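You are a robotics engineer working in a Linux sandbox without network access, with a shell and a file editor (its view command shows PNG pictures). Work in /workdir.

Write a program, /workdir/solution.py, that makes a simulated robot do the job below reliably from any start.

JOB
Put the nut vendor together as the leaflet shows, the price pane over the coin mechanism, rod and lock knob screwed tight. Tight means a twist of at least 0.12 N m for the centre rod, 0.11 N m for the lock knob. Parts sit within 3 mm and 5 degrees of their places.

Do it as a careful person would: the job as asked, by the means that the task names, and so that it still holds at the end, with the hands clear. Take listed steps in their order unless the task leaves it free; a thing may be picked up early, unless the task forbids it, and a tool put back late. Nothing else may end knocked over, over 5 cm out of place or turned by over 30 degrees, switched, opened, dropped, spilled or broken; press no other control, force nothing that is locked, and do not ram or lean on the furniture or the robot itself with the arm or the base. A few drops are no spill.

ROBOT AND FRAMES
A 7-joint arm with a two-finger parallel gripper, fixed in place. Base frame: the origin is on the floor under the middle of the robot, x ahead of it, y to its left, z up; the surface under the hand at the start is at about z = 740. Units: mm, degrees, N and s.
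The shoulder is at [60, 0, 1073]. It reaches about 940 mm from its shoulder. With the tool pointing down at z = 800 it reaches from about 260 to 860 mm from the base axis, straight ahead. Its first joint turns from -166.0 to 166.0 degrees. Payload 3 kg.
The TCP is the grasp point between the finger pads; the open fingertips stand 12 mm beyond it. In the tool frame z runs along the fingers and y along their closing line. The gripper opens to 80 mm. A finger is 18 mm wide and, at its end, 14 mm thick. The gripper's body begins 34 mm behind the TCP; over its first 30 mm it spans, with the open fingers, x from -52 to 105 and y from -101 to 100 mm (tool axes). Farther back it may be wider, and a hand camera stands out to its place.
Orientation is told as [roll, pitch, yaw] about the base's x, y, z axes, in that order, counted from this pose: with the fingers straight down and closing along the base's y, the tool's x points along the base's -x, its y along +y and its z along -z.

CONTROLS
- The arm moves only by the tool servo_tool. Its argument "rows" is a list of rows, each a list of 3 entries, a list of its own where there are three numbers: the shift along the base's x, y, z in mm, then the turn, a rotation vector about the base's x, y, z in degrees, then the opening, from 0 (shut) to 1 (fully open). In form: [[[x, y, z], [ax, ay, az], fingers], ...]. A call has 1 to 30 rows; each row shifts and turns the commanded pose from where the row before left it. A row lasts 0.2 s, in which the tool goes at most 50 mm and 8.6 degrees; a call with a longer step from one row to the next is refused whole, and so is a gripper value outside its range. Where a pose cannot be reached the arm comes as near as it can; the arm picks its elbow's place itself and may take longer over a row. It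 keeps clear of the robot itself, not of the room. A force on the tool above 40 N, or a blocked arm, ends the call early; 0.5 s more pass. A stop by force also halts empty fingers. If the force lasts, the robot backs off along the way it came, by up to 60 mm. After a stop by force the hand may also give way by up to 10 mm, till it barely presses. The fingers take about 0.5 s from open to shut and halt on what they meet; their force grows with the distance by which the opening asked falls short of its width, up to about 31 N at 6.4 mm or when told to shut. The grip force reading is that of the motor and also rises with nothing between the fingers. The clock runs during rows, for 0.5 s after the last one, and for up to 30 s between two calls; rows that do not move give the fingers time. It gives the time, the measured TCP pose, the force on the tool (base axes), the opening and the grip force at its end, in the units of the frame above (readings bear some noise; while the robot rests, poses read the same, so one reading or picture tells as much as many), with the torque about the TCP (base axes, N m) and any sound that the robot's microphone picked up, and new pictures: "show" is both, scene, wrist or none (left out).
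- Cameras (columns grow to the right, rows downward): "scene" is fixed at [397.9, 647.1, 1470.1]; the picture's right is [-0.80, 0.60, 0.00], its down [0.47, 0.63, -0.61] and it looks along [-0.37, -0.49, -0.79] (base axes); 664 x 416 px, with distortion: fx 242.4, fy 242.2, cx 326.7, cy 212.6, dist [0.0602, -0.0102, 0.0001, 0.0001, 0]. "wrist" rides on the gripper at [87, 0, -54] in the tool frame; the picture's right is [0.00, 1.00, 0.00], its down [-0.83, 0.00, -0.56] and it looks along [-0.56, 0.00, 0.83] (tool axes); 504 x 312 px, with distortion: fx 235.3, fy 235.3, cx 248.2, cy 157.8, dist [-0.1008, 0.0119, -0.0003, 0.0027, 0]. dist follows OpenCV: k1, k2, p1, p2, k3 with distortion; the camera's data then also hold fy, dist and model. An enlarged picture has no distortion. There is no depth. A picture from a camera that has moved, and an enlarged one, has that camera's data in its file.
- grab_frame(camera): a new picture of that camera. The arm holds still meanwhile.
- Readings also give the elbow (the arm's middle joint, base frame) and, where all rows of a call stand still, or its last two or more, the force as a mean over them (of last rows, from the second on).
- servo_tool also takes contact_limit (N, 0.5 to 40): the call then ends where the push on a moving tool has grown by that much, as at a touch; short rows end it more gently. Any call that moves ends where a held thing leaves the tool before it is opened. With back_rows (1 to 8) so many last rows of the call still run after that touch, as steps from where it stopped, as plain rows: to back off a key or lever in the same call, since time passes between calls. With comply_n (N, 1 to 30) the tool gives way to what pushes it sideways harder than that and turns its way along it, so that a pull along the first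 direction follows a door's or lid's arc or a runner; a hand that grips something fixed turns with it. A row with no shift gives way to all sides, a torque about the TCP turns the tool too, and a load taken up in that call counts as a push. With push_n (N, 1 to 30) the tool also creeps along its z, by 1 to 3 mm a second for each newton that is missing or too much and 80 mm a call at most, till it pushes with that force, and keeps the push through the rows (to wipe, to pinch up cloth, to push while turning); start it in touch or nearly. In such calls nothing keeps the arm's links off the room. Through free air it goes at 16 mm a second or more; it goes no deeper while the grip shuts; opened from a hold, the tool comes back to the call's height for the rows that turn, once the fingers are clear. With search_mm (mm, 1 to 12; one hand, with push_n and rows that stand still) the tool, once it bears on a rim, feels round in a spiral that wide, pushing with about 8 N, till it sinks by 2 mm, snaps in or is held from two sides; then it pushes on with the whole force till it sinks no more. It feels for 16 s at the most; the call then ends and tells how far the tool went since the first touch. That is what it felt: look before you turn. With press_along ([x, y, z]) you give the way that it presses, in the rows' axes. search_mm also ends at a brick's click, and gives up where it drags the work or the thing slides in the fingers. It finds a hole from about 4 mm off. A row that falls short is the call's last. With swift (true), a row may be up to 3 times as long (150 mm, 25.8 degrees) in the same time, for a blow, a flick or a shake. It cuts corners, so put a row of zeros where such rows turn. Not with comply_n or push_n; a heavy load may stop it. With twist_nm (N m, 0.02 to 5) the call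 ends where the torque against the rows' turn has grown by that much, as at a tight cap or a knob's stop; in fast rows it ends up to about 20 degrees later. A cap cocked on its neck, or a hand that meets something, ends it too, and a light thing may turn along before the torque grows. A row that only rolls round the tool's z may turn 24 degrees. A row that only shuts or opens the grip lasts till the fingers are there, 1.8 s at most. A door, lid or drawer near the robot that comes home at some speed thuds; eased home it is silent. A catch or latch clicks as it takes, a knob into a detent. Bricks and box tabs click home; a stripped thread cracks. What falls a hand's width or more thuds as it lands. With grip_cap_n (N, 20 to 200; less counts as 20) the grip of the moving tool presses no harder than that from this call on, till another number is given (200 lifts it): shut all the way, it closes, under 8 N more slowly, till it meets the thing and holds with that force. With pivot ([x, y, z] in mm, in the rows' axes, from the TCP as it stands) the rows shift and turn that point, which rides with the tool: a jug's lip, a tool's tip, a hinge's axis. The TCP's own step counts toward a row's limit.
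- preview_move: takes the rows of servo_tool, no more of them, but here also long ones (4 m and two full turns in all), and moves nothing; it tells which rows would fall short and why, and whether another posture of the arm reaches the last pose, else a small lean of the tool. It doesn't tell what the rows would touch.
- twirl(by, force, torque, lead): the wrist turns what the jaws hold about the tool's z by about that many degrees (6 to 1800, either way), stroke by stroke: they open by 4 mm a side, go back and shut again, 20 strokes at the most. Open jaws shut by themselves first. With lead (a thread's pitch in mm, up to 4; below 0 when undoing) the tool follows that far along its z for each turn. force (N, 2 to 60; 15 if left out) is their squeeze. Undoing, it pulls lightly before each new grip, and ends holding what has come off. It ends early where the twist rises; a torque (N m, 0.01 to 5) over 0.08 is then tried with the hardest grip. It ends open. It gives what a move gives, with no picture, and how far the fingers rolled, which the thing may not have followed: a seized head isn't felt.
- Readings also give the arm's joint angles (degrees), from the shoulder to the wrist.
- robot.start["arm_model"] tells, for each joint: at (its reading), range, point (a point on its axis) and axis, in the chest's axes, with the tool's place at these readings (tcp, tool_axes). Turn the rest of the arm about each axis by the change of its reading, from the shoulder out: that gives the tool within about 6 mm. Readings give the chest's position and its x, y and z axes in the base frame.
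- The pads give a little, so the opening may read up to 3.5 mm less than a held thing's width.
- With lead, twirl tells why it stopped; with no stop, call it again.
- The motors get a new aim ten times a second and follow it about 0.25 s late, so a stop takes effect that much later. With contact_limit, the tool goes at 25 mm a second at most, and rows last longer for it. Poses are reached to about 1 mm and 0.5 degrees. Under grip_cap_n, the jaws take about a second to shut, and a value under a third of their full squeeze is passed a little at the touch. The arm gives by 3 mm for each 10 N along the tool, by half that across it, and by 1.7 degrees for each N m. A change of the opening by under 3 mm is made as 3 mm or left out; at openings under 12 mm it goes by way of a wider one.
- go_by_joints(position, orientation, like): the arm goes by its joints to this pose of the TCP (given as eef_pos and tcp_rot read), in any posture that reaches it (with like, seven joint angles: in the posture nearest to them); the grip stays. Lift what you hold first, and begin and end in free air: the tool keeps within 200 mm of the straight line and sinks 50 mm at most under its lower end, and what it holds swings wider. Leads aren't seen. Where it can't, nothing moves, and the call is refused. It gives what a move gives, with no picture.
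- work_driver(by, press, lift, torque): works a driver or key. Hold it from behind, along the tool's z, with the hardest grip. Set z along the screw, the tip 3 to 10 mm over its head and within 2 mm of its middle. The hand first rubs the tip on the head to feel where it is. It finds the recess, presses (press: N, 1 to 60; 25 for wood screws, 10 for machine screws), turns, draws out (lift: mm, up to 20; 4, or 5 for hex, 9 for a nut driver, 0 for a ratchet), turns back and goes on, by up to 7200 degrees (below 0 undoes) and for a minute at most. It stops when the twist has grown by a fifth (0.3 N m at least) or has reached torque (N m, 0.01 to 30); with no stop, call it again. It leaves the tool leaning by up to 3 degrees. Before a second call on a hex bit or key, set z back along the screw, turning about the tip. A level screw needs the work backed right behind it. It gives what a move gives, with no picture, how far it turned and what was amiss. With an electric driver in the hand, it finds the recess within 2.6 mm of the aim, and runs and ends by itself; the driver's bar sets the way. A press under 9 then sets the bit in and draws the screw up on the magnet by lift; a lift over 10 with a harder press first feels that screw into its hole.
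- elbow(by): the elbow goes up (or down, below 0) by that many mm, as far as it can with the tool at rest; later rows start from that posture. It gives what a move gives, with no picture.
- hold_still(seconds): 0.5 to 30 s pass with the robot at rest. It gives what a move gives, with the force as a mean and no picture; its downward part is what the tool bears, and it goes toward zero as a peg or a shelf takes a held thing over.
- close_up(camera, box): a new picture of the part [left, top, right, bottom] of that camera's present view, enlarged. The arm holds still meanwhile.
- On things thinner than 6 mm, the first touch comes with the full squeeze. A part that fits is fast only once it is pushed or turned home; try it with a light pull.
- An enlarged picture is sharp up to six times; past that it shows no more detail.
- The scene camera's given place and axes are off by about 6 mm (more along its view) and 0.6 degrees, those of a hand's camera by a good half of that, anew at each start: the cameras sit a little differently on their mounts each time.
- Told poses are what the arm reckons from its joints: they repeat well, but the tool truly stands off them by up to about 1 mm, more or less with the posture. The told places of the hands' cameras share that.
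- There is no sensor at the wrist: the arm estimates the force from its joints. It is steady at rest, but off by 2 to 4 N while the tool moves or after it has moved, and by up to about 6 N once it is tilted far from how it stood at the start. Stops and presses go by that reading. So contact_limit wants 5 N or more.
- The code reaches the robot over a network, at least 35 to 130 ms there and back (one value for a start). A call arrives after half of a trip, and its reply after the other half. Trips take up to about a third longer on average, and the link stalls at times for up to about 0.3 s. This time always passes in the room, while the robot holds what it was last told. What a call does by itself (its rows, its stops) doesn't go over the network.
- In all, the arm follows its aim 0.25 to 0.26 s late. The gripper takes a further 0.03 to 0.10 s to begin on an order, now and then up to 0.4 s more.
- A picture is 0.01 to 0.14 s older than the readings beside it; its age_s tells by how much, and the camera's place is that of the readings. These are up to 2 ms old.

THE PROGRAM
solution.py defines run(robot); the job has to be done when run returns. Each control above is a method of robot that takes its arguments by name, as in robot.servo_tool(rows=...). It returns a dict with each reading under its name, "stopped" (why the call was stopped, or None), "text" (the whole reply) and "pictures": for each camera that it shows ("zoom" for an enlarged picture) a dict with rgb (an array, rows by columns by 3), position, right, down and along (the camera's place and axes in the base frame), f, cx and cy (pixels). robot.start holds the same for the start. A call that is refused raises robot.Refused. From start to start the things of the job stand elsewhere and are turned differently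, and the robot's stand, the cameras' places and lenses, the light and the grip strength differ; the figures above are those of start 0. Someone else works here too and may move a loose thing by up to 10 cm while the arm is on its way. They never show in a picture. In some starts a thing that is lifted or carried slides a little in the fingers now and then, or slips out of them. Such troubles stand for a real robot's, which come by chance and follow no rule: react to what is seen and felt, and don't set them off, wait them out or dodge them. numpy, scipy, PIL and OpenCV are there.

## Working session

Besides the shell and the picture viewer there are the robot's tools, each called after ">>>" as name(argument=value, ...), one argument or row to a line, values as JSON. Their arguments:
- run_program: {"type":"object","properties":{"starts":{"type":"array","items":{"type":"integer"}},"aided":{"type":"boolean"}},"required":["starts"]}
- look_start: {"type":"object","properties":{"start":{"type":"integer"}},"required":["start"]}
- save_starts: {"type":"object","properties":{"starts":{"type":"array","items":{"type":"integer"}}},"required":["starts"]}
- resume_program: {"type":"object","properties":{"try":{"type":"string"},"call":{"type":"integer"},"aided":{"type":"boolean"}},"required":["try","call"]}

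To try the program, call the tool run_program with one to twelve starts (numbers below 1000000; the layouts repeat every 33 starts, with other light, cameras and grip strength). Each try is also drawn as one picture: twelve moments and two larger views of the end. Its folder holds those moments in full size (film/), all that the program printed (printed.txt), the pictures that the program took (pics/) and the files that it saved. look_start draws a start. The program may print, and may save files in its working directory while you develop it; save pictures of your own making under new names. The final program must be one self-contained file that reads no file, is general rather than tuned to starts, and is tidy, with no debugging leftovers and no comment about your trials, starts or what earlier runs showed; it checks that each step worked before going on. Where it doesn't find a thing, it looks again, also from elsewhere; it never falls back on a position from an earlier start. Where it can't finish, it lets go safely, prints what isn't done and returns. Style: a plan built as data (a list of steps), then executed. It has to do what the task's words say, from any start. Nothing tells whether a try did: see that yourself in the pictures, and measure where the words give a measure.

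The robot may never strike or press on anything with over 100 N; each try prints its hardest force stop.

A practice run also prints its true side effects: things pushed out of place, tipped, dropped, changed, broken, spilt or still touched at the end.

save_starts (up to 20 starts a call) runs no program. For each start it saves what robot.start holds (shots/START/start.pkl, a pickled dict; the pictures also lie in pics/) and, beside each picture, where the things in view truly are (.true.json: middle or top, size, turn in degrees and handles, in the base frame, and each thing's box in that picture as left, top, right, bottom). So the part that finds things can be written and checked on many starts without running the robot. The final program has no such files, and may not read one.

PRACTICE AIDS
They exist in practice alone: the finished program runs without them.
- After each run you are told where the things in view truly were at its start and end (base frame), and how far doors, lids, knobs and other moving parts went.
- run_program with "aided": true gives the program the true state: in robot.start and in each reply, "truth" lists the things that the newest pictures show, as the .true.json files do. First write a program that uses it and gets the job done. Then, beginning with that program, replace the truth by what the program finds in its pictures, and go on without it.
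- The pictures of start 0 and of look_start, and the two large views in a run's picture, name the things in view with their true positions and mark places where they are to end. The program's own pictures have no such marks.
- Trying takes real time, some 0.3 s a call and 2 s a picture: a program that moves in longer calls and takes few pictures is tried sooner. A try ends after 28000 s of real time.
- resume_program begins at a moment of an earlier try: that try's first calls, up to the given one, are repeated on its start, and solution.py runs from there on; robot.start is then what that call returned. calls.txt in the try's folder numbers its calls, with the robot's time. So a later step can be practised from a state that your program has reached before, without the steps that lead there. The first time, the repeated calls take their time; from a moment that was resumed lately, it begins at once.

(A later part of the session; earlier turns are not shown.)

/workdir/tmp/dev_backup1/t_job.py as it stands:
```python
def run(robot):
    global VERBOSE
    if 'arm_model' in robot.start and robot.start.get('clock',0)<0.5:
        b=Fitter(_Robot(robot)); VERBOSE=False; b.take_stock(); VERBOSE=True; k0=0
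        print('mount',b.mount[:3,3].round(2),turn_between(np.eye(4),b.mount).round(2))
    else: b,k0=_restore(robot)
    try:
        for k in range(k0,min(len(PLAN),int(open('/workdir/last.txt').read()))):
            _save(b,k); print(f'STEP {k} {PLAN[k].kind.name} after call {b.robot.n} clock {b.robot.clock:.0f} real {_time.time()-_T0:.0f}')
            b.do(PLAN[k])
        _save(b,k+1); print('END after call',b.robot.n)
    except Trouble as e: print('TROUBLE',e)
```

```bash
cd /workdir && cat dev/p3_parts.py dev/p4_arm.py
```

```text
# ---------------------------------------------------------------- the parts
# Each part's origin is on its underside; its front is its -y.

def body_shape():
    return Shape([square(141, 0, 8, edges=""), square(130.3, 8, 84.5, edges="ts"), square(120.1, 12, 84.5, cut=True, edges="t"),
                  block(-25.15, 25.15, -65.15, -60.05, 39.3, 84.5, cut=True),
                  block(-24, 24, -85, -65, 8, 34, edges=""), block(-60, 60, 12.4, 15.4, 12, 22, edges="t"),
                  disc(12, 12, 112.3), disc(6, 112.3, 128, edges="s")])


def mechanism_shape():
    return Shape([block(-29.85, 29.85, -6.05, -3.25, 0, 44, edges="ts"), block(-24.4, 24.4, -3.25, 2.5, 0, 44, edges="ts"),
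                  block(-24.4, 24.4, 2.5, 3.3, 0, 35.8, edges=""), block(-29.85, 29.85, 3.3, 6.05, 0, 35.8, edges="ts"),
                  block(-18.5, 18.5, 6.05, 17.6, 0.5, 33), block(-16.3, 16.3, -19.5, -9.2, 13, 19.5, edges="t")], 1.2)


def drawer_shape():
    return Shape([block(-57.7, 57.7, -20.15, 20.15, 0, 49.8, edges="t"),
                  block(-55.4, 55.4, -17.8, 17.8, 2, 49.8, cut=True, edges="t"), block(-1.9, 1.9, -17.3, 17.3, 2, 69.7)])


def deck_shape():
    return Shape([square(118, 0, 6.7, edges=""), square(130, 6.7, 26.8), disc(84.2, 10.9, 26.8, cut=True),
                  *[square(14.6, 10.9, 26.8, x, y, cut=True, edges="t") for x, y in CORNERS],
                  disc(12.8, 0, 10.9, cut=True, edges="t"), disc(20.6, 0, 10.9, 0, -27, cut=True, edges="t"),
                  disc(8, 26.8, 35, 0, -47), disc(4, 35, 42.5, 0, -47)])


def wheel_shape():
    return Shape([disc(81.7, 0, 13.7), disc(21.5, 13.7, 23.8), disc(13, 0, 23.8, cut=True, edges="t"),
                  *[disc(22.9, 0, 13.7, x, y, cut=True, edges="t") for x, y in POCKETS]], 1.5)


def sleeve_shape():
    return Shape([disc(22.1, 0, 12.1), disc(27.1, 12.1, 20.2), disc(21, 12.1, 20.2, cut=True, edges="t")], 1.0)


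def cover_shape():
    arc = np.radians(np.linspace(-54.2, 54.2, 13) - 90)
    return Shape([disc(25.8, 0, 2.7), Prism(0, 2.7, np.vstack([[0, 0], 41 * np.c_[np.cos(arc), np.sin(arc)]]), edges="t"),
                  block(-6.9, 6.9, -52, -40, 0, 2.7), block(-1.75, 1.75, -38.6, -17.4, 2.7, 19.6),
                  disc(7.1, 0, 2.7, cut=True, edges="t"), disc(5, 0, 2.7, 0, -47, cut=True, edges="t")], 1.0)


def rod_shape():
    return Shape([disc(16, 0, 79), disc(5.9, 79, 110, edges="s")], 1.0)


def post_shape():
    return Shape([square(5.8, 0, 110, edges="t"),
                  *[square(4.8, 0, 110, x, y) for x in (-4.5, 4.5) for y in (-4.5, 4.5)]], 0.6)


def pane_shape():
    return Shape([block(-51, 51, -1.5, 1.5, 0, 93)], clear=True)


def lid_shape():
    return Shape([square(132.9, 0, 10), disc(39.3, 10, 21.5), disc(7.4, 0, 21.5, cut=True, edges="t")])


def knob_shape():
    return Shape([disc(27.5, 0, 17, edges=""), disc(22, 17, 19.1, edges="t")], 0.7)


def post_rack_shape():
    return Shape([block(-55, 55, -75, 75, 0, 19.6), square(18, 5, 19.6, *ROD_HOLE, cut=True, edges="t"),
                  *[square(16.4, 5, 19.6, x, y, cut=True, edges="t") for x, y in POST_HOLES]])


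def pane_rack_shape():
    return Shape([block(-62, 62, -75, 75, 0, 19.6),
                  *[block(-53, 53, y - 2.25, y + 2.25, 5, 19.6, cut=True, edges="t") for y in SLOTS]])


def leaflet_shape():
    """The leaning leaflet and its easel, as steps that begin at its lower edge."""
    return Shape([block(-220, 220, 0.5 * z - 10, 190, z, z + 15) for z in range(0, 270, 15)], 8.0)


CORNERS = [(x, y) for x in (-54.6, 54.6) for y in (-54.6, 54.6)]
POCKETS = [(26.3 * np.cos(a), 26.3 * np.sin(a)) for a in np.radians([90, 210, 330])]
POST_HOLES = [(x, y) for x in (-28, 28) for y in (0, 50)]
ROD_HOLE = (0, -50)
SLOTS = (-54, -18, 18, 54)

# period: the turn after which the part looks the same (0 if round)
# patch: the width, length, middle's y and height of the coloured patch that it shows from above
Kind = namedtuple("Kind", "name shape period colour patch enough", defaults=(None, None, 0.5))

BODY = Kind("body", body_shape(), 360, "red", (130, 130, 0, 84))
MECHANISM = Kind("coin mechanism", mechanism_shape(), 360, "grey", (56, 26, 2, 33))
DRAWER = Kind("coin drawer", drawer_shape(), 180, "dark", (116, 40, 0, 50))
DECK = Kind("deck", deck_shape(), 360, "dark", (130, 130, 0, 27))
WHEEL = Kind("wheel", wheel_shape(), 120, "white", (74, 74, 0, 14))
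SLEEVE = Kind("sleeve", sleeve_shape(), 0, "orange", (24, 24, 0, 18))
COVER = Kind("chute cover", cover_shape(), 360, "blue", (44, 44, -22, 3))
ROD = Kind("centre rod", rod_shape(), 0)
POST = Kind("post", post_shape(), 90)
PANE = Kind("clear pane", pane_shape(), 180)
PRICE_PANE = PANE._replace(name="price pane")
LID = Kind("lid", lid_shape(), 90, "red", (133, 133, 0, 9))
KNOB = Kind("lock knob", knob_shape(), 0, "grey", (24, 24, 0, 18))
POST_RACK = Kind("post rack", post_rack_shape(), 360, "wood", (110, 150, 0, 19))
PANE_RACK = Kind("pane rack", pane_rack_shape(), 180, "wood", (124, 150, 0, 19))
LEAFLET = Kind("leaflet", leaflet_shape(), 360)


@functools.lru_cache(maxsize=None)
def finger_shape(opening):
    """Both fingers in the tool's frame."""
    return Shape([block(-half, half, side * opening / 2, side * (opening / 2 + thick), z0, z1)
                  for side in (-1, 1) for half, thick, z0, z1 in ((9, 14.5, -5, 11.5), (11, 27, -34, -5))], 3.0)


PALM = Shape([block(-52, 105, -101, 101, -64, -34), block(-65, 110, -105, 105, -230, -64)], 12.0)


# ---------------------------------------------------------------- the arm

DOWN = np.diag([-1.0, 1.0, -1.0])
SHOULDER = np.array([60.0, 0.0, 1073.0])
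NEAREST, FARTHEST = 222, 708


class Trouble(Exception):
    """A step did not go as it should."""


def tool_pose(at, yaw, tilt=0.0):
    """Fingers down at that yaw; a tilt above 0 raises the camera's side."""
    return frame(turn((0, 0, yaw)) @ turn((0, tilt, 0)) @ DOWN, at)


def bearing(point):
    return np.degrees(np.arctan2(point[1], point[0] - SHOULDER[0]))


def radius(point):
    return np.hypot(point[0] - SHOULDER[0], point[1])


def heading(T):
    return np.degrees(np.arctan2(-T[0, 1], T[1, 1]))


def twist(T):
    """The tool's yaw against the arm's bearing, counted within the last joint's range."""
    return wrap(heading(T) - bearing(T[:3, 3]) - 45) + 45


def stretch(T):
    """The distance from the shoulder to the wrist that the pose takes."""
    d = T[:3, 3] - 207 * T[:3, 2] - SHOULDER
    along = d @ T[:3, 2]
    return np.hypot(norm(d - along * T[:3, 2]) - 88, along)


def reachable(T):
    return NEAREST < stretch(T) < FARTHEST and -98 < twist(T) < 188


def within_reach(T):
    """T, drawn in toward the arm's foot or pushed out from it as far as it has to be."""
    outward = unit((T[:3, 3] - SHOULDER) * (1, 1, 0))
    while stretch(T) > FARTHEST and radius(T[:3, 3]) > 300:
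        T = shifted(T, -2 * outward)
    while stretch(T) < NEAREST:
        T = shifted(T, 2 * outward)
    return T


def sweep(A, B):
    """Poses from A to B round the arm's foot, turning the way that the wrist allows."""
    ends = [np.array([radius(T[:3, 3]), bearing(T[:3, 3]), T[2, 3], twist(T)]) for T in (A, B)]
    leans = [Rotation.from_matrix(turn((0, 0, -heading(T))) @ T[:3, :3] @ DOWN).as_rotvec(degrees=True) for T in (A, B)]
    d = ends[1] - ends[0]
    length = norm(np.array([d[0], np.radians(d[1]) * max(ends[0][0], ends[1][0]), d[2]]))
    n = int(max(length / 42, norm(np.r_[d[1] + d[3], leans[1] - leans[0]]) / 7.8)) + 1
    out = []
    for share in np.arange(1, n + 1) / n:
        r, b, z, t = ends[0] + share * d
        lean = leans[0] + share * (leans[1] - leans[0])
        out.append(frame(turn((0, 0, b + t)) @ turn(lean) @ DOWN,
                         (SHOULDER[0] + r * np.cos(np.radians(b)), r * np.sin(np.radians(b)), z)))
    return out


def line(A, B, step=40.0):
    """Poses from A to B on a straight line."""
    move = np.r_[B[:3, 3] - A[:3, 3], turn_between(A, B)]
    n = int(max(norm(move[:3]) / step, norm(move[3:]) / min(7.8, step))) + 1
    return [nudged(A, move * k / n, A[:3, 3]) for k in range(1, n + 1)]


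def eased(start, poses):
    """The poses with a slow first and last row; none if they go nowhere."""
    if norm(poses[-1][:3, 3] - start[:3, 3]) + norm(turn_between(start, poses[-1])) < 0.01:
        return []
    first, last = (np.r_[B[:3, 3] - A[:3, 3], turn_between(A, B)] for A, B in ((start, poses[0]), ([start, *poses][-2], poses[-1])))
    return [nudged(start, 0.3 * first, start[:3, 3]), *poses[:-1], nudged(poses[-1], -0.3 * last, poses[-1][:3, 3]), poses[-1]]


class Arm:
    """Keeps the measured pose and the commanded one, and turns poses into rows."""

    def __init__(self, robot):
        self.robot, self.opening = robot, 80.0
        self.read(robot.start)
        self.aim = self.pose

    def read(self, reply):
        self.reply = reply
        self.pose = frame(Rotation.from_euler("xyz", reply["tcp_rot"], degrees=True).as_matrix() @ DOWN, reply["eef_pos"])
        self.width, self.force, self.joints = reply["width"], np.array(reply["force"]), reply["joint angles"]
        return reply["stopped"]

    @property
    def at(self):
        return self.pose[:3, 3]

    def rows(self, poses):
        return [[(B[:3, 3] - A[:3, 3]).tolist(), turn_between(A, B).tolist(), self.opening / 80]
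                for A, B in zip([self.aim, *poses], poses)]

    def follow(self, poses, **options):
        """Goes through the poses; gives the reason if it was stopped."""
        for k in range(0, len(poses), 30):
            stopped = self.read(self.robot.servo_tool(rows=self.rows(poses[k:k + 30]), **options))
            self.aim = poses[k:k + 30][-1]
            if stopped or "push_n" in options or norm(self.at - self.aim[:3, 3]) > 8:
                self.aim = self.pose
                return stopped
        return None

    def move(self, T, step=40.0, **options):
        return self.follow(line(self.aim, T, step), **options)

    def shift(self, by, step=40.0, **options):
        return self.move(shifted(self.aim, by), step, **options)

    def fingers(self, opening):
        self.opening = float(np.clip(opening, 0, 80))
        self.follow([self.aim])

    def twirl(self, by, torque, pitch):
        stopped = self.read(self.robot.twirl(by=by, force=20, torque=torque, lead=pitch))
        self.aim, self.opening = self.pose, self.width
        return stopped

    @property
    def wound_up(self):
        """Whether the elbow has drifted far to one side, or the wrist is turned past its working range."""
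        drift = np.abs([self.joints[0] - bearing(self.at), self.joints[2]]).max()
        return drift > 55 or not -105 < twist(self.pose) < 195 or abs(self.joints[6] + twist(self.pose)) > 120

    def unwind(self, T):
        """Goes by the joints to a pose in free air, with the elbow straight up."""
        angles = Rotation.from_matrix(T[:3, :3] @ DOWN).as_euler("xyz", degrees=True)
        like = [bearing(T[:3, 3]), 0, 0, 120, 0, 60, -twist(T)]
        try:
            self.read(self.robot.go_by_joints(position=T[:3, 3].tolist(), orientation=angles.tolist(), like=like))
        except self.robot.Refused:
            return
        self.aim = self.pose

    def error(self, T, point=(0, 0, 0)):
        """The shift of a point of the tool, and the turn, that are missing to the pose T."""
        return np.r_[apply(T, point) - apply(self.pose, point), turn_between(self.pose, T)]

    def corrected(self, T):
        """The aim that should bring the tool to T, given how far it now lags its aim."""
        return nudged(T, self.error(self.aim), T[:3, 3])

    def land(self, T, point=(0, 0, 0), within=0.25, tries=5):
        """Brings a point of the tool exactly to where the pose T has it.

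        The joints stick on very small moves, so each correction comes down from a little hop.
        """
        for k in range(tries):
            error = self.error(T, point)
            if norm(error[:2]) <= within and abs(error[2]) <= 1.0 and norm(error[3:]) <= 0.5:
                break
            gain = np.where(np.abs(error) > 0.7, 1.0, 0.7)
            aim = nudged(self.aim, gain * error, apply(self.aim, point))
            stopped = self.follow([*line(self.aim, shifted(aim, 5 * UP)), shifted(aim, 2.5 * UP), aim])
            if stopped:
                return stopped
        return None
```

```bash
cd /workdir && cat dev/p5_bench.py
```

```text
# ---------------------------------------------------------------- finding things

CELL = 4.0


def colour_classes(view):
    """Masks of the picture's colours, judged against the green of the table."""
    log = np.log(np.maximum(view.smooth, 0) + 4)
    green = log[..., 1] - (log[..., 0] + log[..., 2]) / 2
    table = (green > 0.11) & (green < 0.27) & (np.abs(log[..., 0] - log[..., 2]) < 0.28)
    if table.mean() < 0.03:
        return None
    log = log - np.median(log[table], 0)
    a, b, light = log[..., 0] - log[..., 1], log[..., 2] - log[..., 1], log.max(-1)
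    plain = (a > 0.075) & (a < 0.33) & (b > 0.02) & (b < 0.35)
    return {"table": (np.abs(a) < 0.08) & (np.abs(b) < 0.08),
            "red": (a > 0.38) & (b > -0.1) & (b < 0.3),
            "orange": (b < -0.42) & (a > 0.3 - 0.2 * b),
            "yellow": (b < -0.65) & (a < 0.28 - 0.2 * b),
            "wood": (a > 0.26) & (a < 0.56) & (b < -0.06) & (b > -0.5),
            "blue": (b > 0.3) & (a < 0.08),
            "white": plain & (light > 0.3),
            "paper": plain & (light > -0.05),
            "dark": plain & (light < -0.08),
            "grey": plain | (light < -0.9)}


def silhouette(view, items):
    """A mask of the pixels that the shapes cover."""
    mask = np.zeros(view.rgb.shape[:2], np.uint8)
    for shape, T in items:
        for prism in shape.prisms:
            if not prism.cut:
                pixels = np.clip(view.project(apply(T, prism.corners)), -3000, 3000)
                cv2.fillConvexPoly(mask, cv2.convexHull(np.round(pixels).astype(np.int32)), 1)
    return cv2.dilate(mask, np.ones((5, 5), np.uint8)) > 0


def largest_patch(mask, opening):
    """The convex outline (cells) of a mask's largest piece."""
    mask = cv2.morphologyEx(mask.astype(np.uint8), cv2.MORPH_OPEN, np.ones((opening, opening), np.uint8))
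    contours = cv2.findContours(mask, cv2.RETR_EXTERNAL, cv2.CHAIN_APPROX_SIMPLE)[0]
    return cv2.convexHull(max(contours, key=cv2.contourArea)) if contours else None


class Chart:
    """What wide views show, laid out on a level grid round the robot."""

    ORIGIN, SIZE = np.array([-500.0, -1100.0]), (420, 550)

    def __init__(self, views, table=None):
        self.views = [(view, classes) for view, classes in zip(views, map(colour_classes, views)) if classes]
        self.xy = self.ORIGIN + CELL * np.stack(np.meshgrid(*map(np.arange, self.SIZE)), -1)
        self.table = table
        if table is None:
            self.table = np.zeros(self.xy.shape[:2], np.uint8)
            outline = largest_patch(self.layer("table", 0) > 0.4, 7)
            if outline is not None:
                cv2.fillConvexPoly(self.table, outline, 1)

    def layer(self, colour, height, others=()):
        """How surely each cell shows the colour at that height, leaving out what the others hide."""
        points = np.dstack([self.xy, np.full(self.xy.shape[:2], TABLE + height)])
        total, weight = np.zeros((2, *points.shape[:2]))
        for view, classes in self.views:
            free = ~silhouette(view, [*view.screens, *others])
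            pair = np.dstack([classes[colour] & free, free]).astype(np.float32)
            got = cv2.remap(pair, view.project(points).astype(np.float32), None, cv2.INTER_LINEAR)
            steep = unit(view.eye - points)[..., 2] ** 4
            total, weight = total + steep * got[..., 0], weight + steep * got[..., 1]
        return (total / (weight + 0.01)).astype(np.float32)

    def on_table(self, point):
        cell = np.round((point[:2] - self.ORIGIN) / CELL).astype(int)
        return (cell >= 0).all() and (cell < self.SIZE).all() and self.table[cell[1], cell[0]] > 0

    def candidates(self, kind, others, level, count=5):
        """Rough poses at which the colours suggest such a part, the likeliest first."""
        width, length, middle, height = kind.patch
        layer = self.layer(kind.colour, level - TABLE + height, others) * cv2.erode(self.table, np.ones((7, 7), np.uint8))
        half = int(np.hypot(width, length) / 2 / CELL) + 5
        offsets = CELL * np.stack(np.meshgrid(*[np.arange(-half, half + 1)] * 2), -1)
        yaws = np.arange(0, 90 if width == length else 180, 10)
        scores = []
        for yaw in yaws:
            beyond = (np.abs(offsets @ pose(yaw=yaw)[:2, :2]) - (width / 2, length / 2)).max(-1)
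            inside, ring = beyond <= 0, (beyond > 2) & (beyond < 16)
            scores.append(cv2.filter2D(layer, -1, inside / inside.sum() - 0.7 * ring / ring.sum()))
        best, yaw = np.max(scores, 0), yaws[np.argmax(scores, 0)]
        for _ in range(count):
            cell = np.unravel_index(best.argmax(), best.shape)
            if best[cell] < 0.08:
                return
            yield pose(*self.xy[cell], level, yaw[cell]) @ pose(0, -middle)
            best[norm(self.xy - self.xy[cell]) < 20 + 0.5 * max(width, length)] = 0

    def leaflet(self):
        """The pose of the leaflet's lower edge: the side of the largest sheet that faces the robot."""
        paper = ((self.layer("paper", 0) > 0.45) & (self.table > 0)).astype(np.uint8)
        outline = largest_patch(cv2.morphologyEx(paper, cv2.MORPH_CLOSE, np.ones((3, 3), np.uint8)), 3)
        if outline is None:
            return None
        corners = self.ORIGIN + CELL * cv2.approxPolyDP(outline, 3, True)[:, 0]
        sides = [((a + b) / 2, b - a) for a, b in zip(corners, np.roll(corners, -1, 0))]
        middle, along = max(sides, key=lambda side: np.linalg.det([side[1], unit(side[0] - SHOULDER[:2])]))
        return pose(*middle, TABLE, np.degrees(np.arctan2(along[1], along[0]))) if norm(along) > 200 else None


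class Thing:
    """A part, where it is believed to be, the level on which it stands and what it stands in."""

    def __init__(self, kind, T, level=TABLE, carrier=None):
        self.kind, self.shape, self.pose, self.level, self.carrier = kind, kind.shape, T, level, carrier

    @property
    def root(self):
        return self.carrier.root if self.carrier else self

    @property
    def middle(self):
        return apply(self.pose, self.shape.middle)

    @property
    def corners(self):
        return apply(self.pose, self.shape.corners)


def ring_pose(r, angle, z, tilt):
    return tool_pose((SHOULDER[0] + r * np.cos(np.radians(angle)), r * np.sin(np.radians(angle)), z), angle, tilt)


class Bench:
    """The arm, its camera and all that is known of the things on the table."""

    def __init__(self, robot):
        self.robot, self.arm = robot, Arm(robot)
        self.lens = robot.start["pictures"]["wrist"]
        self.camera = inv(self.arm.pose) @ View(self.lens).told
        self.mount = np.eye(4)
        self.things, self.chart = [], None
        self.held, self.in_hand = None, None

    def all(self, kind):
        return [thing for thing in self.things if thing.kind is kind]

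    def others(self, *left_out):
        """Shapes and poses of the things, but for the given ones."""
        if self.held:
            self.held.pose = self.arm.pose @ self.in_hand
        return [(thing.shape, thing.pose) for thing in self.things if thing not in left_out]

    def relocate(self, thing, T):
        """Notes a thing's new pose; what stands in it goes along."""
        for rider in self.things:
            if rider.carrier is thing:
                self.relocate(rider, T @ inv(thing.pose) @ rider.pose)
        thing.pose = T

    # ------------------------------------------------------------ moving

    def headroom(self, T):
        """How far the tool must rise from T to pass well over everything."""
        fingers = apply(T, finger_shape(round(self.arm.opening)).corners)
        pieces = [fingers, *[apply(T, prism.corners) for prism in PALM.prisms]]
        if self.held:
            pieces.append(apply(T @ self.in_hand, self.held.shape.corners))
        rise = TABLE + 25 - min(piece[:, 2].min() for piece in pieces)
        for shape, place in self.others(self.held):
            low, high = np.array([(p.low, p.high) for p in shape.prisms if not p.cut]).transpose(1, 0, 2)
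            for piece in pieces:
                q = apply(inv(place), piece)
                under = ((q.min(0) - 15 < high) & (q.max(0) + 15 > low))[:, :2].all(1)
                if under.any():
                    rise = max(rise, high[under, 2].max() + 18 - q[:, 2].min())
        return rise

    def route(self, goal):
        """Poses that lead up, over everything on the way, and down to the goal."""
        start = self.arm.aim
        level = max(start[2, 3], goal[2, 3])
        ends = [shifted(T, (level - T[2, 3]) * UP) for T in (start, goal)]
        rise = max(0, *[self.headroom(within_reach(T)) for T in sweep(*ends)])
        ends = [within_reach(shifted(T, rise * UP)) for T in ends]
        poses = []
        for leg in (line(start, ends[0]), [within_reach(T) for T in sweep(*ends)], line(ends[1], goal)):
            poses += eased((poses or [start])[-1], leg)
        return poses

    def unwind(self):
        """Rises well over everything and brings the joints back to their usual posture."""
        arm = self.arm
        clear = shifted(arm.aim, max(0, self.headroom(arm.aim)) * UP)
        high = shifted(arm.aim, (TABLE + (500 if self.held else 420) - arm.aim[2, 3]) * UP)
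        high = shifted(high, (np.clip(radius(arm.at), 400, 600) - radius(arm.at)) * unit((arm.at - SHOULDER) * (1, 1, 0)))
        arm.follow(eased(arm.aim, [*line(arm.aim, within_reach(clear)), *line(within_reach(clear), high)]))
        arm.unwind(nudged(high, np.r_[0, 0, 0, (45 - twist(high)) * UP], high[:3, 3]))

    def travel(self, goal):
        """Goes to the goal; if the arm falls short, it tries once more from its usual posture."""
        arm = self.arm
        for unwinding in (arm.wound_up and not self.held, True):
            if unwinding:
                self.unwind()
            stopped = arm.follow(self.route(goal))
            if stopped:
                raise Trouble(f"the arm was stopped on its way ({stopped})")
            if norm(arm.error(goal)) < 6:
                return
        raise Trouble("the arm cannot get to its goal")

    def aimed(self, point, distance, turned, tilt):
        """The tool's pose whose camera looks at the point from that distance."""
        T = tool_pose((0, 0, 0), bearing(point) + turned, tilt)
        return shifted(T, point - apply(T @ self.camera, (0, 0, distance)))

    def overlook(self, point, turned=0):
        """Goes high over the point, to see it from as straight above as the arm allows."""
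        poses = [self.aimed(point, (TABLE + 420 - point[2]) / np.cos(np.radians(34 - tilt)), turned, tilt)
                 for tilt in (30, 22, 14, 6, -2, -10)]
        self.travel(within_reach(next((T for T in poses if stretch(T) < 660), poses[-1])))

    # ------------------------------------------------------------ looking

    def pixels(self, points):
        """Where the points lie in the hand camera's plain picture."""
        q = apply(inv(self.arm.pose @ self.camera @ self.mount), points)
        q = q[:, :2] / np.maximum(q[:, 2:], 20)
        square_radius = np.minimum((q ** 2).sum(1, keepdims=True), 2)
        k1, k2 = self.lens["dist"][:2]
        return q * (1 + k1 * square_radius + k2 * square_radius ** 2) * self.lens["f"] + (self.lens["cx"], self.lens["cy"])

    def picture(self, points=None, margin=8.0):
        """A view from the hand, enlarged so that it just holds the points with a margin (mm)."""
        size = np.array(self.lens["rgb"].shape[1::-1], float)
        middle, half = size / 2, size / 2
        if points is not None:
            around = margin * np.array([(1, 0, 0), (-1, 0, 0), (0, 1, 0), (0, -1, 0)])
            at = np.clip(self.pixels((points[:, None] + around).reshape(-1, 3)), 0, size)
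            half = size / 2 * np.clip((np.ptp(at, axis=0) / size).max(), 1 / 6, 1)
            middle = np.clip((at.min(0) + at.max(0)) / 2, half, size - half)
        box = np.clip(np.r_[middle - half, middle + half], 0, np.r_[size, size]).round(1).tolist()
        shot = self.robot.close_up(camera="wrist", box=box)["pictures"]["zoom"]
        return View(shot, self.mount, [(finger_shape(round(self.arm.width)), self.arm.pose)])

    def in_good_view(self, points):
        eye = self.arm.pose @ self.camera
        q = apply(inv(eye), points)
        steep = unit(eye[:3, 3] - points)[:, 2].min() > 0.8
        return steep and q[:, 2].min() > 150 and (np.abs(q[:, :2] / q[:, 2:] + (0, 0.12)) < (0.75, 0.38)).all()

    def inspect(self, kind, rough, others, turned=0):
        """Takes a close look at a place where such a part may stand."""
        corners = apply(rough, kind.shape.corners)
        if turned or not self.in_good_view(corners):
            self.overlook(corners.mean(0), turned)
        slack = ON_TABLE if self.all(BODY) else UNCALIBRATED
        return match(self.picture(corners, 30), kind, rough, 24, others, any_yaw=True, slack=slack)

    def find(self, kind, chart, others, turned=0, level=TABLE):
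        """The pose of such a part among what the chart suggests, or None."""
        for rough in chart.candidates(kind, others, level):
            found = self.inspect(kind, rough, others, turned)
            if found.share >= kind.enough and found.points > 30:
                return found.pose
        return None

    def draw_chart(self, offset=0):
        """Looks over the whole table, from an inner ring of places and then from an outer one."""
        views = []
        way = 1 if bearing(self.arm.at) < 0 else -1
        for angle in way * np.arange(-80, 81, 40) + offset:
            self.travel(ring_pose(400, angle, 1170, 20))
            views.append(self.picture())
        self.chart = Chart(views)
        for angle in way * np.arange(104, -105, -26) + offset:
            if self.chart.on_table(ring_pose(720, angle, 0, 0)[:3, 3]):
                self.travel(ring_pose(650, angle, 1130, 14))
                views.append(self.picture())
        self.chart = Chart(views)

    def calibrate(self, body):
        """Finds how the camera really sits on the hand, from views of the body from four sides."""
        views = []
        body.pose = upright(body.pose, TABLE)
        for turned, tilt, distance in ((170, 28, 285), (90, 0, 285), (10, -20, 285), (-80, 0, 285), (0, 25, 370)):
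            T = self.aimed(body.middle, distance, turned, tilt)
            T = T if reachable(T) else self.aimed(body.middle, distance, turned, tilt / 4 + 8)
            if reachable(T):
                self.travel(within_reach(shifted(T, max(0, self.headroom(T)) * UP)))
                views.append(self.picture(body.corners))
        seen = [match(view, BODY, body.pose, 14, slack=UNCALIBRATED).pose for view in views]

        def mount(values):
            return frame(turn(values[3:6]), values[:3])

        def place(k, values):
            T = shifted(nudged(body.pose, values[6:12], body.middle), values[12 + 3 * k:15 + 3 * k])
            return views[k].pose @ inv(views[k].told @ mount(values)) @ T

        slack = np.r_[3, 3, 3, 0.3, 0.3, 0.3, ON_TABLE, [0.25] * 3 * len(views)]
        values = np.r_[np.zeros(12), np.ravel([T[:3, 3] - body.pose[:3, 3] for T in seen])]
        items = [(view, body.shape, functools.partial(place, k), ()) for k, view in enumerate(views)]
        values, good, counts = adjust(items, slack, values, (6, 5, 4, 3, 2, 1.5, 1.5))
        if len(views) < 2 or good.sum() < 0.4 * counts.sum():
            raise Trouble("the camera could not be calibrated on the body")
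        self.mount, body.pose = mount(values), nudged(body.pose, values[6:12], body.middle)
        for view, _ in self.chart.views:
            view.pose = view.told @ self.mount

    def yellowness(self, pane, views):
        """The share of yellow where a pane at that pose would bear the price label."""
        label = apply(pane, [(x, 0, z) for x in range(-36, 37, 6) for z in range(50, 79, 4)])
        total, weight = 0.0, 0.02
        for view, classes in views:
            at = view.project(label)
            u, v = np.round(at[view.within(at) & ~view.hidden(label)]).astype(int).T
            facing = abs(unit(view.eye - label[0]) @ pane[:3, 1]) * view.scale(label[0]) / len(label)
            total, weight = total + facing * classes["yellow"][v, u].sum(), weight + facing * len(u)
        return total / weight

    def add(self, kind, T):
        """Notes a thing, and with a rack the parts that stand in it."""
        thing = Thing(kind, T)
        self.things.append(thing)
        if kind is POST_RACK:
            self.things += [Thing(POST, T @ pose(x, y, 5), TABLE + 5, thing) for x, y in POST_HOLES]
            self.things.append(Thing(ROD, T @ pose(*ROD_HOLE, 5), TABLE + 5, thing))
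        if kind is PANE_RACK:
            places = sorted((T @ pose(0, y, 5) for y in SLOTS), key=lambda at: -self.yellowness(at, self.chart.views))
            self.things += [Thing(PANE if k else PRICE_PANE, at, TABLE + 5, thing) for k, at in enumerate(places)]
        return thing

    def take_stock(self):
        """Finds all parts; what is missed is looked for again from other places."""
        missing = [BODY, LID, DECK, POST_RACK, PANE_RACK, DRAWER, WHEEL, COVER, SLEEVE, SLEEVE, SLEEVE, MECHANISM, KNOB]
        for offset, turned in ((0, 0), (13, 50), (-9, -50)):
            self.draw_chart(offset)
            leaflet = None if self.all(LEAFLET) else self.chart.leaflet()
            if leaflet is not None:
                self.add(LEAFLET, leaflet)
            for kind in list(missing):
                T = self.find(kind, self.chart, self.others(), turned)
                if T is not None:
                    missing.remove(kind)
                    thing = self.add(kind, T)
                    if kind is BODY:
                        self.calibrate(thing)
            if not missing:
                return
        raise Trouble("not found: " + ", ".join(kind.name for kind in missing))

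    def recheck(self, thing, span=6):
        """Looks at a thing where it should stand and notes its exact pose; False if it is not there."""
        view = self.picture(thing.corners, span + 2)
        found = match(view, thing.kind, upright(thing.pose, thing.level), span, self.others(thing))
        if found.share < thing.kind.enough or found.points < 30:
            return False
        self.relocate(thing, found.pose)
        return True

    def seek(self, thing):
        """Finds a thing that is not where it stood: near that place, else anywhere on the table."""
        group = [other for other in self.things if other.root is thing.root]
        for turned in (0, 70, -60, None):
            if turned is None:
                self.draw_chart(7)
            else:
                self.overlook(thing.middle, turned)
            chart = self.chart if turned is None else Chart([self.picture()], self.chart.table)
            T = self.find(thing.kind, chart, self.others(*group), turned or 0, thing.level)
            if T is not None:
                period = thing.kind.period or 1
                T = T @ pose(yaw=period * round((yaw_of(thing.pose) - yaw_of(T)) / period))
                self.relocate(thing.root, T @ inv(thing.pose) @ thing.root.pose)
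                return
        raise Trouble(f"the {thing.kind.name} cannot be found")
```

```bash
cd /workdir && cat dev/tail.py dev/t_job.py dev/t_pane.py dev/off.py dev/core.py; cat sheet.sh; ls runs; cat resume.txt last.txt
```

```text
# ================================================================ DEV ONLY
import pickle as _pickle, sys as _sys, os as _os, time as _time
_LOG=[]; _T0=_time.time()
def _draw(view,items,others=(),text=None,scale=1):
    im=cv2.resize(np.ascontiguousarray(view.rgb[:,:,::-1]),None,fx=scale,fy=scale,interpolation=cv2.INTER_CUBIC)
    for shape,T in items:
        p,t=view.visible(shape,T,others)
        if not len(p): continue
        at,n=view.lines(T,p,t); off,st=view.edges_near(at,n,1.5)
        for a,o,s in zip(at,off,st):
            q=((a+0.5)*scale-0.5)*16
            cv2.circle(im,(int(q[0]),int(q[1])),10,(0,255,0) if abs(o)<0.9 and s>0.2 else (255,0,255),-1,cv2.LINE_AA,4)
    if text: cv2.putText(im,text,(3,14),0,0.5,(0,255,255),1)
    return im
def _names(): return {id(v.shape):k for k,v in globals().items() if isinstance(v,Kind) and k!='PRICE_PANE'}|{id(v):'='+k for k,v in globals().items() if isinstance(v,Shape)}
def _items(items):
    n=_names(); return [(n[id(s)],T.copy()) for s,T in items if id(s) in n]
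class _Robot:
    def __init__(s,r): s._r=r; s.start=r.start; s.Refused=r.Refused; s.n=0; s.npic=0; s.clock=0
    def __getattr__(s,name):
        f=getattr(s._r,name)
        def g(**k):
            s.n+=1; r=f(**k); s.clock=r.get('clock',s.clock)
            if name!='close_up' and 'eef_pos' in r:
                extra=[l for l in r['text'].split('\n') if ':' not in l or l.split(':')[0] not in ('clock','eef_pos','tcp_rot','force','mean force','moment','width','finger_force','joint angles','elbow','chest position','chest axes','stops so far')]
                with open('arm.txt','a') as f_: f_.write(f"{s.n} {r['clock']} {_sys._getframe(3).f_code.co_name}/{_sys._getframe(2).f_code.co_name} {name} {len(k.get('rows',()))} at{r['eef_pos']} rot{r['tcp_rot']} q{np.round(r['joint angles']).astype(int).tolist()} F{r['force']} M{r['moment']} w{r['width']} {' | '.join(extra)[:300]}\n")
            if r.get('stopped'): log(f'   #{s.n} stop:',r['stopped'][:70])
            if name=='close_up': s.npic+=1; s.last=r['pictures']['zoom']
            return r
        return g
VERBOSE=True
_lastview=[None]
_pic=Bench.picture
def _picture(self,*a,**k):
    v=_pic(self,*a,**k); v.n=self.robot.n; _lastview[0]=v
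    with open('log.pkl','ab') as f: _pickle.dump(dict(n=v.n,pic=self.robot.last,T=self.arm.pose,w=self.arm.width,mount=self.mount,by=_sys._getframe(1).f_code.co_name),f)
    return v
Bench.picture=_picture
def _note(tag,views,shape,prior,others,r,**more):
    name=_names().get(id(shape),'?'); v=views[0]; d=r.pose[:3,3]-prior[:3,3]
    txt=f"{v.n} {tag} {name} {r.share:.2f}/{r.points}"
    log('   ',txt,'at',r.pose[:3,3].round(1),round(yaw_of(r.pose),1),'d',d.round(2),turn_between(prior,r.pose).round(1))
    _os.makedirs('dbg',exist_ok=True); cv2.imwrite(f'dbg/{v.n:04d}_{tag}_{name.strip("=")}.jpg',_draw(v,[(shape,r.pose)],others,txt),[1,92])
    with open('fits.pkl','ab') as f: _pickle.dump(dict(n=[v.n for v in views],tag=tag,name=name,prior=prior,others=_items(others),pose=r.pose,share=r.share,points=r.points,**more),f)
_match,_fit=match,fit; _depth=[0]
def match(view,kind,rough,span,others=(),**k):
    _depth[0]+=1
    try: r=_match(view,kind,rough,span,others,**k)
    finally: _depth[0]-=1
    _note(_sys._getframe(1).f_code.co_name,[view],kind.shape,rough,others,r,span=span,k=k); return r
def fit(views,shape,prior,slack,others=(),**k):
    r=_fit(views,shape,prior,slack,others,**k)
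    if not _depth[0] and _sys._getframe(1).f_code.co_name!='look_in_hand': _note(_sys._getframe(1).f_code.co_name,views,shape,prior,others,r,slack=slack,k=k)
    return r
np.set_printoptions(suppress=True,linewidth=200)

_slip=Fitter.look_in_hand
def _look_in_hand(self,*a):
    prior=self.arm.pose@self.in_hand; r=_slip(self,*a); _note('inhand',[_lastview[0]],self.held.shape,prior,self.others(self.held),r,tool=self.arm.pose); return r
Fitter.look_in_hand=_look_in_hand
def log(*a):
    with open('log.txt','a') as f: print(*a,file=f)
def _wrap(cls,name,show):
    f=getattr(cls,name)
    def g(self,*a,**k):
        r=f(self,*a,**k); t=show(self,a,r)
        if t: log(f'  #{self.robot.n} {name}',t)
        return r
    setattr(cls,name,g)
_wrap(Fitter,'approach',lambda b,a,g: g and f"cost {g.cost:.1f} at{g.grip.at} tilt {np.degrees(np.arcsin(g.tool[2,0])):.0f} tw {twist(a[0].pose@g.tool):.0f}>{twist(a[1].pose@pose(yaw=g.turn)@g.tool):.0f} st {stretch(a[0].pose@g.tool):.0f} early {g.early}")
_wrap(Fitter,'take',lambda b,a,r: f"width {b.gripped} F{b.arm.force}")
_wrap(Fitter,'insert',lambda b,a,r: f"{'JAM ' if r>2.5 else ''}left {r:.1f} off{a[3]} F{b.arm.force}")
_wrap(Fitter,'sits',lambda b,a,r: str(r))
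_wrap(Bench,'seek',lambda b,a,r: f"SEEK {a[0].kind.name} {a[0].middle.round(0)}")
_wrap(Bench,'unwind',lambda b,a,r: 'ok')
_wrap(Fitter,'mouth',lambda b,a,r: b.held.shape.clear and f"{(inv(a[0].pose)@r)[:2,3].round(2)} {yaw_of(inv(a[0].pose)@r):.2f}")
_wrap(Arm,'land',lambda b,a,r: str(b.error(*a[:2]).round(2)))
_wrap(Arm,'twirl',lambda b,a,r: f"{r} rolled {b.reply.get('fingers rolled')} at {b.at}")
_ti=Trouble.__init__
def _tinit(self,msg): _ti(self,msg); log('TROUBLE',msg); print('TROUBLE',msg)
Trouble.__init__=_tinit
def _save(b,k):
    ix={id(t):i for i,t in enumerate(b.things)}; names={id(v):n for n,v in globals().items() if isinstance(v,Kind)}
    d=dict(things=[(names[id(t.kind)],t.pose,ix.get(id(t.carrier))) for t in b.things],levels=[t.level for t in b.things],seated=[ix[id(t)] for t in b.seated],mount=b.mount,camera=b.camera,lens=b.lens,
           aim=b.arm.aim,opening=b.arm.opening,table=b.chart.table,n=b.robot.n,k=k)
    _pickle.dump(d,open(f'state{k}.pkl','wb'))
def _restore(robot):
    "resume: /workdir/resume.txt holds the path of a state file"
    d=_pickle.load(open(open('/workdir/resume.txt').read().strip(),'rb'))
    r=_Robot(robot); r.n=d['n']; rep=r.hold_still(seconds=0.5)
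    r.start=dict(rep,pictures=dict(wrist=d['lens'])); b=Fitter(r)
    b.things=[Thing(globals()[n],T) for n,T,_ in d['things']]
    for t,(_,_,c) in zip(b.things,d['things']): t.carrier=None if c is None else b.things[c]
    for t,z in zip(b.things,d.get('levels') or [t.pose[2,3] for t in b.things]): t.level=z
    b.seated=[b.things[i] for i in d['seated']]; b.mount=d['mount']; b.camera=d['camera']; b.arm.aim=d['aim']; b.arm.opening=d['opening']
    b.chart=Chart([],d['table']); return b,d['k']
def run(robot):
    b=None
    try:
        if robot.start.get('clock',0)<0.5:
            b=Fitter(_Robot(robot)); b.take_stock(); k0=0
            log('mount',b.mount[:3,3].round(2),turn_between(np.eye(4),b.mount).round(2))
        else: b,k0=_restore(robot)
        for k in range(k0,min(len(PLAN),int(open('/workdir/last.txt').read()))):
            _save(b,k); log(f'STEP {k} {PLAN[k].kind.name} after call {b.robot.n} clock {b.robot.clock:.0f} real {_time.time()-_T0:.0f}')
            b.do(PLAN[k])
        _save(b,k+1); print('END after call',b.robot.n,'real',round(_time.time()-_T0))
    except Trouble as e: print('GAVE UP at step',k if b.chart and 'k' in dir() else None,e)
    try:
        t=b.all(BODY)[0]; b.held=None if b.arm.opening else b.held
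        b.travel(within_reach(b.aimed(t.middle+(0,0,60),430,0,-5))); cv2.imwrite('end.png',b.picture(np.vstack([t.corners,t.corners+(0,0,120)]),5).rgb[:,:,::-1])
    except Exception as e: print('no end view',e)
_do=Fitter.do
def _do2(self,step):
    if step.kind is POST and len([p for p in self.seated if p.kind is POST])==3: step=step._replace(seats=[step.seats[3]])
    _do(self,step)
Fitter.do=_do2
_mouth=Fitter.mouth
def _mouth2(self,t):
    if self.held.shape.clear:
        for c in ((51,0,0),(51,0,93),(-51,0,0),(-51,0,93)): self.picture(apply(self.held.pose,[c]),6)
    return _mouth(self,t)
Fitter.mouth=_mouth2
exec(open('/workdir/dev/core.py').read())
for _f in ('p6_grasp','p7_job'): exec(open(f'/workdir/dev/{_f}.py').read())
import time
def state(path):
    d=pickle.load(open(path,'rb')); b=Fitter.__new__(Fitter)
    b.things=[Thing(globals()[n],T) for n,T,_ in d['things']]
    for t,(_,_,c) in zip(b.things,d['things']): t.carrier=None if c is None else b.things[c]
    for t,z in zip(b.things,d.get('levels') or [t.pose[2,3] for t in b.things]): t.level=z
    b.seated=[b.things[i] for i in d['seated']]; b.held=None; b.mount=d['mount']; b.camera=d['camera']; b.chart=Chart([],d['table']); return b
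def tilt_of(g): return round(np.degrees(np.arcsin(g.tool[2,0])))
import pickle,sys,os
for _f in ('p1_geom','p2_vision','p3_parts','p4_arm','p5_bench'): exec(open(f'/workdir/dev/{_f}.py').read())
sys.path.insert(0,'/workdir')
from tools_mont import mont
def tukey(error, width): return np.clip(1 - (error / width) ** 2, 0, 1) ** 2
def load(run): return pickle.load(open(f'/workdir/runs/{run}/log.pkl','rb'))
def draw(view,items,scale=2,others=(),crop=None,text=None):
    im=cv2.resize(np.ascontiguousarray(view.rgb[:,:,::-1]),None,fx=scale,fy=scale,interpolation=cv2.INTER_CUBIC)
    allp=[]
    for shape,T in items:
        p,t=view.visible(shape,T,others)
        if not len(p): continue
        at,n=view.lines(T,p,t); off,st=view.edges_near(at,n,1.5); allp.append(at)
        for a,o,s in zip(at,off,st):
            c=(0,255,0) if abs(o)<0.9 and s>0.2 else (255,0,255)
            q=((a+0.5)*scale-0.5)*16
            cv2.circle(im,(int(q[0]),int(q[1])),12,c,-1,cv2.LINE_AA,4)
    if crop is not None and allp:
        a=np.vstack(allp)*scale; lo=np.maximum(a.min(0)-crop,0).astype(int); hi=(a.max(0)+crop).astype(int); im=np.ascontiguousarray(im[lo[1]:hi[1],lo[0]:hi[0]])
    if text: cv2.putText(im,text,(3,14),0,0.5,(0,255,255),1)
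    return im
def ortho(view,T,xr,yr,ppm=6,grid=10):
    "picture on the plane z=0 of frame T"
    xs=np.arange(xr[0],xr[1],1/ppm); ys=np.arange(yr[1],yr[0],-1/ppm)
    X,Y=np.meshgrid(xs,ys); P=apply(T,np.stack([X,Y,0*X],-1)); uv=view.project(P).astype(np.float32)
    im=cv2.remap(np.ascontiguousarray(view.rgb[:,:,::-1]),uv,None,cv2.INTER_CUBIC); ov=im.copy()
    for x in np.arange(np.ceil(xr[0]/grid)*grid,xr[1],grid):
        u=int(round((x-xr[0])*ppm)); cv2.line(ov,(u,0),(u,im.shape[0]),(0,255,255),1); cv2.putText(im,'%g'%x,(u+2,10),0,0.35,(0,255,255),1);cv2.putText(ov,'%g'%x,(u+2,10),0,0.35,(0,255,255),1)
    for y in np.arange(np.ceil(yr[0]/grid)*grid,yr[1],grid):
        v=int(round((yr[1]-y)*ppm)); cv2.line(ov,(0,v),(im.shape[1],v),(0,255,255),1); cv2.putText(im,'%g'%y,(0,v-2),0,0.35,(0,255,255),1);cv2.putText(ov,'%g'%y,(0,v-2),0,0.35,(0,255,255),1)
    return cv2.addWeighted(im,0.7,ov,0.3,0)
XZ=frame(np.array([[1,0,0],[0,0,-1],[0,1,0.]]))  # plane x,z
YZ=frame(np.array([[0,0,1],[1,0,0],[0,1,0.]]))  # plane y,z
def bundle(objs,mount=np.eye(4),free_mount=True,view_sigma=(0.35,0.03),reaches=(8,6,4,3,2,1.5,1.5,1.5),verbose=True):
    """objs: list of dict(make,dims,free,T,views,slack)."""
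    allv=[]
    for o in objs:
        for v in o['views']:
            if not any(v is a for a in allv): allv.append(v)
    for v in allv: v.corr=getattr(v,'corr',np.zeros(6))
    def setp(v,m,c): v.pose=nudged(v.told@m,c,v.told[:3,3])
    idx={}; n=6
    for i,v in enumerate(allv): idx[id(v)]=n; n+=6
    for o in objs: o['i']=n; n+=6+len(o['free']); o.setdefault('T0',o['T'].copy()); o.setdefault('d0',dict(o['dims']))
    for reach in reaches:
        Js=[];E=[];W=[]
        for o in objs:
            sh=o['make'](**o['dims']); alts=[]
            for k in o['free']:
                alts.append(o['make'](**{**o['dims'],k:o['dims'][k]+1e-3}))
            T=o['T']; o['n']=0
            for v in o['views']:
                setp(v,mount,v.corr); eye=apply(inv(T),v.eye)
                p,t,ow=sh.edges_from(eye); keep=v.within(v.project(apply(T,p)))&(norm(np.cross(unit(eye-p),t))>0.2)
                keep[keep]=~v.hidden(apply(T,p[keep]+0.15*ow[keep]),[(sh,T),*o.get('others',[])])
                if keep.sum()<5: continue
                p=p[keep];t=t[keep]; at,nn=v.lines(T,p,t); off,st=v.edges_near(at,nn,reach)
                J=np.zeros((len(p),n)); P=apply(T,p)
                for j,s in enumerate(0.01*np.eye(6)):
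                    J[:,o['i']+j]=((v.project(apply(nudged(T,s,T[:3,3]),p))-at)*nn).sum(1)/0.01
                    setp(v,mount@frame(turn(s[3:]),s[:3]),v.corr); J[:,j]=((v.project(P)-at)*nn).sum(1)/0.01
                    setp(v,mount,v.corr+s); J[:,idx[id(v)]+j]=((v.project(P)-at)*nn).sum(1)/0.01
                    setp(v,mount,v.corr)
                for j,a in enumerate(alts):
                    q=a.edges_from(eye)[0]
                    if len(q)!=len(keep): continue
                    J[:,o['i']+6+j]=np.clip(((v.project(apply(T,q[keep]))-at)*nn).sum(1)/1e-3,-50,50)
                Js.append(J);E.append(off);W.append(st)
        J=np.vstack(Js);e=np.concatenate(E);st=np.concatenate(W)
        pr=np.zeros(n);cur=np.zeros(n)
        pr[:6]=1/np.array([4,4,4,.5,.5,.5])**2 if free_mount else 1e8
        if free_mount: cur[:6]=np.r_[mount[:3,3],turn_between(np.eye(4),mount)]
        for v in allv: i=idx[id(v)]; pr[i:i+6]=1/np.repeat(view_sigma,3)**2; cur[i:i+6]=v.corr
        for o in objs:
            i=o['i']; pr[i:i+6]=1/np.array(o['slack'],float)**2; cur[i:i+6]=np.r_[o['T'][:3,3]-o['T0'][:3,3],turn_between(o['T0'],o['T'])]
            pr[i+6:i+6+len(o['free'])]=1/2**2; cur[i+6:i+6+len(o['free'])]=[o['dims'][k]-o['d0'][k] for k in o['free']]
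        s=np.zeros(n)
        for wd in (1.5,1,0.7,0.7):
            w=st*tukey(e-J@s,wd*reach)*0.2/0.35**2; H=J.T@(J*w[:,None])+np.diag(pr); s=np.linalg.solve(H,J.T@(w*e)-pr*cur)
        mount=mount@frame(turn(s[3:6]),s[:3])
        for v in allv: v.corr=v.corr+s[idx[id(v)]:idx[id(v)]+6]; setp(v,mount,v.corr)
        for o in objs:
            i=o['i']; o['T']=nudged(o['T'],s[i:i+6],o['T'][:3,3])
            for j,k in enumerate(o['free']): o['dims'][k]+=s[i+6+j]
    sd=np.sqrt(np.diag(np.linalg.inv(H))); r=e-J@s
    if verbose:
        print('share',np.mean((abs(r)<0.9)&(st>0.2)).round(2),'rms',np.std(r[(abs(r)<0.9)&(st>0.2)]).round(2),'mount',mount[:3,3].round(2),turn_between(np.eye(4),mount).round(3),sd[:6].round(2))
        for o in objs:
            print(o['make'].__name__,o['T'][:3,3].round(2),round(yaw_of(o['T']),2),'lean',round(lean_of(o['T']),2),' '.join(f"{k}={o['dims'][k]:.2f}({sd[o['i']+6+j]:.2f})" for j,k in enumerate(o['free'])))
    return mount
def stream(path):
    out=[]
    with open(path,'rb') as f:
        while True:
            try: out.append(pickle.load(f))
            except EOFError: return out
def views_of(run,mount=None):
    "call number -> View"
    L=stream(f'/workdir/runs/{run}/log.pkl'); out={}
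    for l in L:
        v=View(l['pic'],L[-1]['mount'] if mount is None else mount,[(finger_shape(round(l['w'])),l['T'])]); v.n=l['n']; v.T=l['T']; v.by=l['by']; v.run=run; out[l['n']]=v
    return out
def fits_of(run): return stream(f'/workdir/runs/{run}/fits.pkl')
def shape_of(name): return globals()[name[1:]] if name[0]=='=' else globals()[name].shape
def others_of(f): return [(shape_of(n),T) for n,T in f['others']]
np.set_printoptions(precision=2,suppress=True,linewidth=200)
#!/bin/bash
# sheet.sh run from to [cols] [scale]: overlays of calls from..to
python3 - "$@" <<'P'
import sys,glob,os; sys.path.insert(0,'/workdir')
from tools_mont import *
run,a,b=sys.argv[1],int(sys.argv[2]),int(sys.argv[3])
f=[x for x in sorted(glob.glob(f'/workdir/runs/{run}/dbg/*.jpg')) if a<=int(os.path.basename(x)[:4])<=b]
mont(f,int(sys.argv[4]) if len(sys.argv)>4 else 3,'/workdir/tmp/m.png',float(sys.argv[5]) if len(sys.argv)>5 else 1,False)
P
002_start1
003_start7
004_start7
005_start7
006_start7
007_start7
008_start5
009_start5
010_start10
010_start12
010_start15
010_start17
010_start2
010_start3
010_start6
010_start9
011_start2
011_start7
012_start3
013_start3
014_start3
015_start3
016_start3
017_start3
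018_start3
019_start3
020_start3
021_start3
022_start3
023_start3
024_start12
024_start9
025_start9
026_start12
026_start4
027_start3
/workdir/tmp/s3_post4.pkl
12
```

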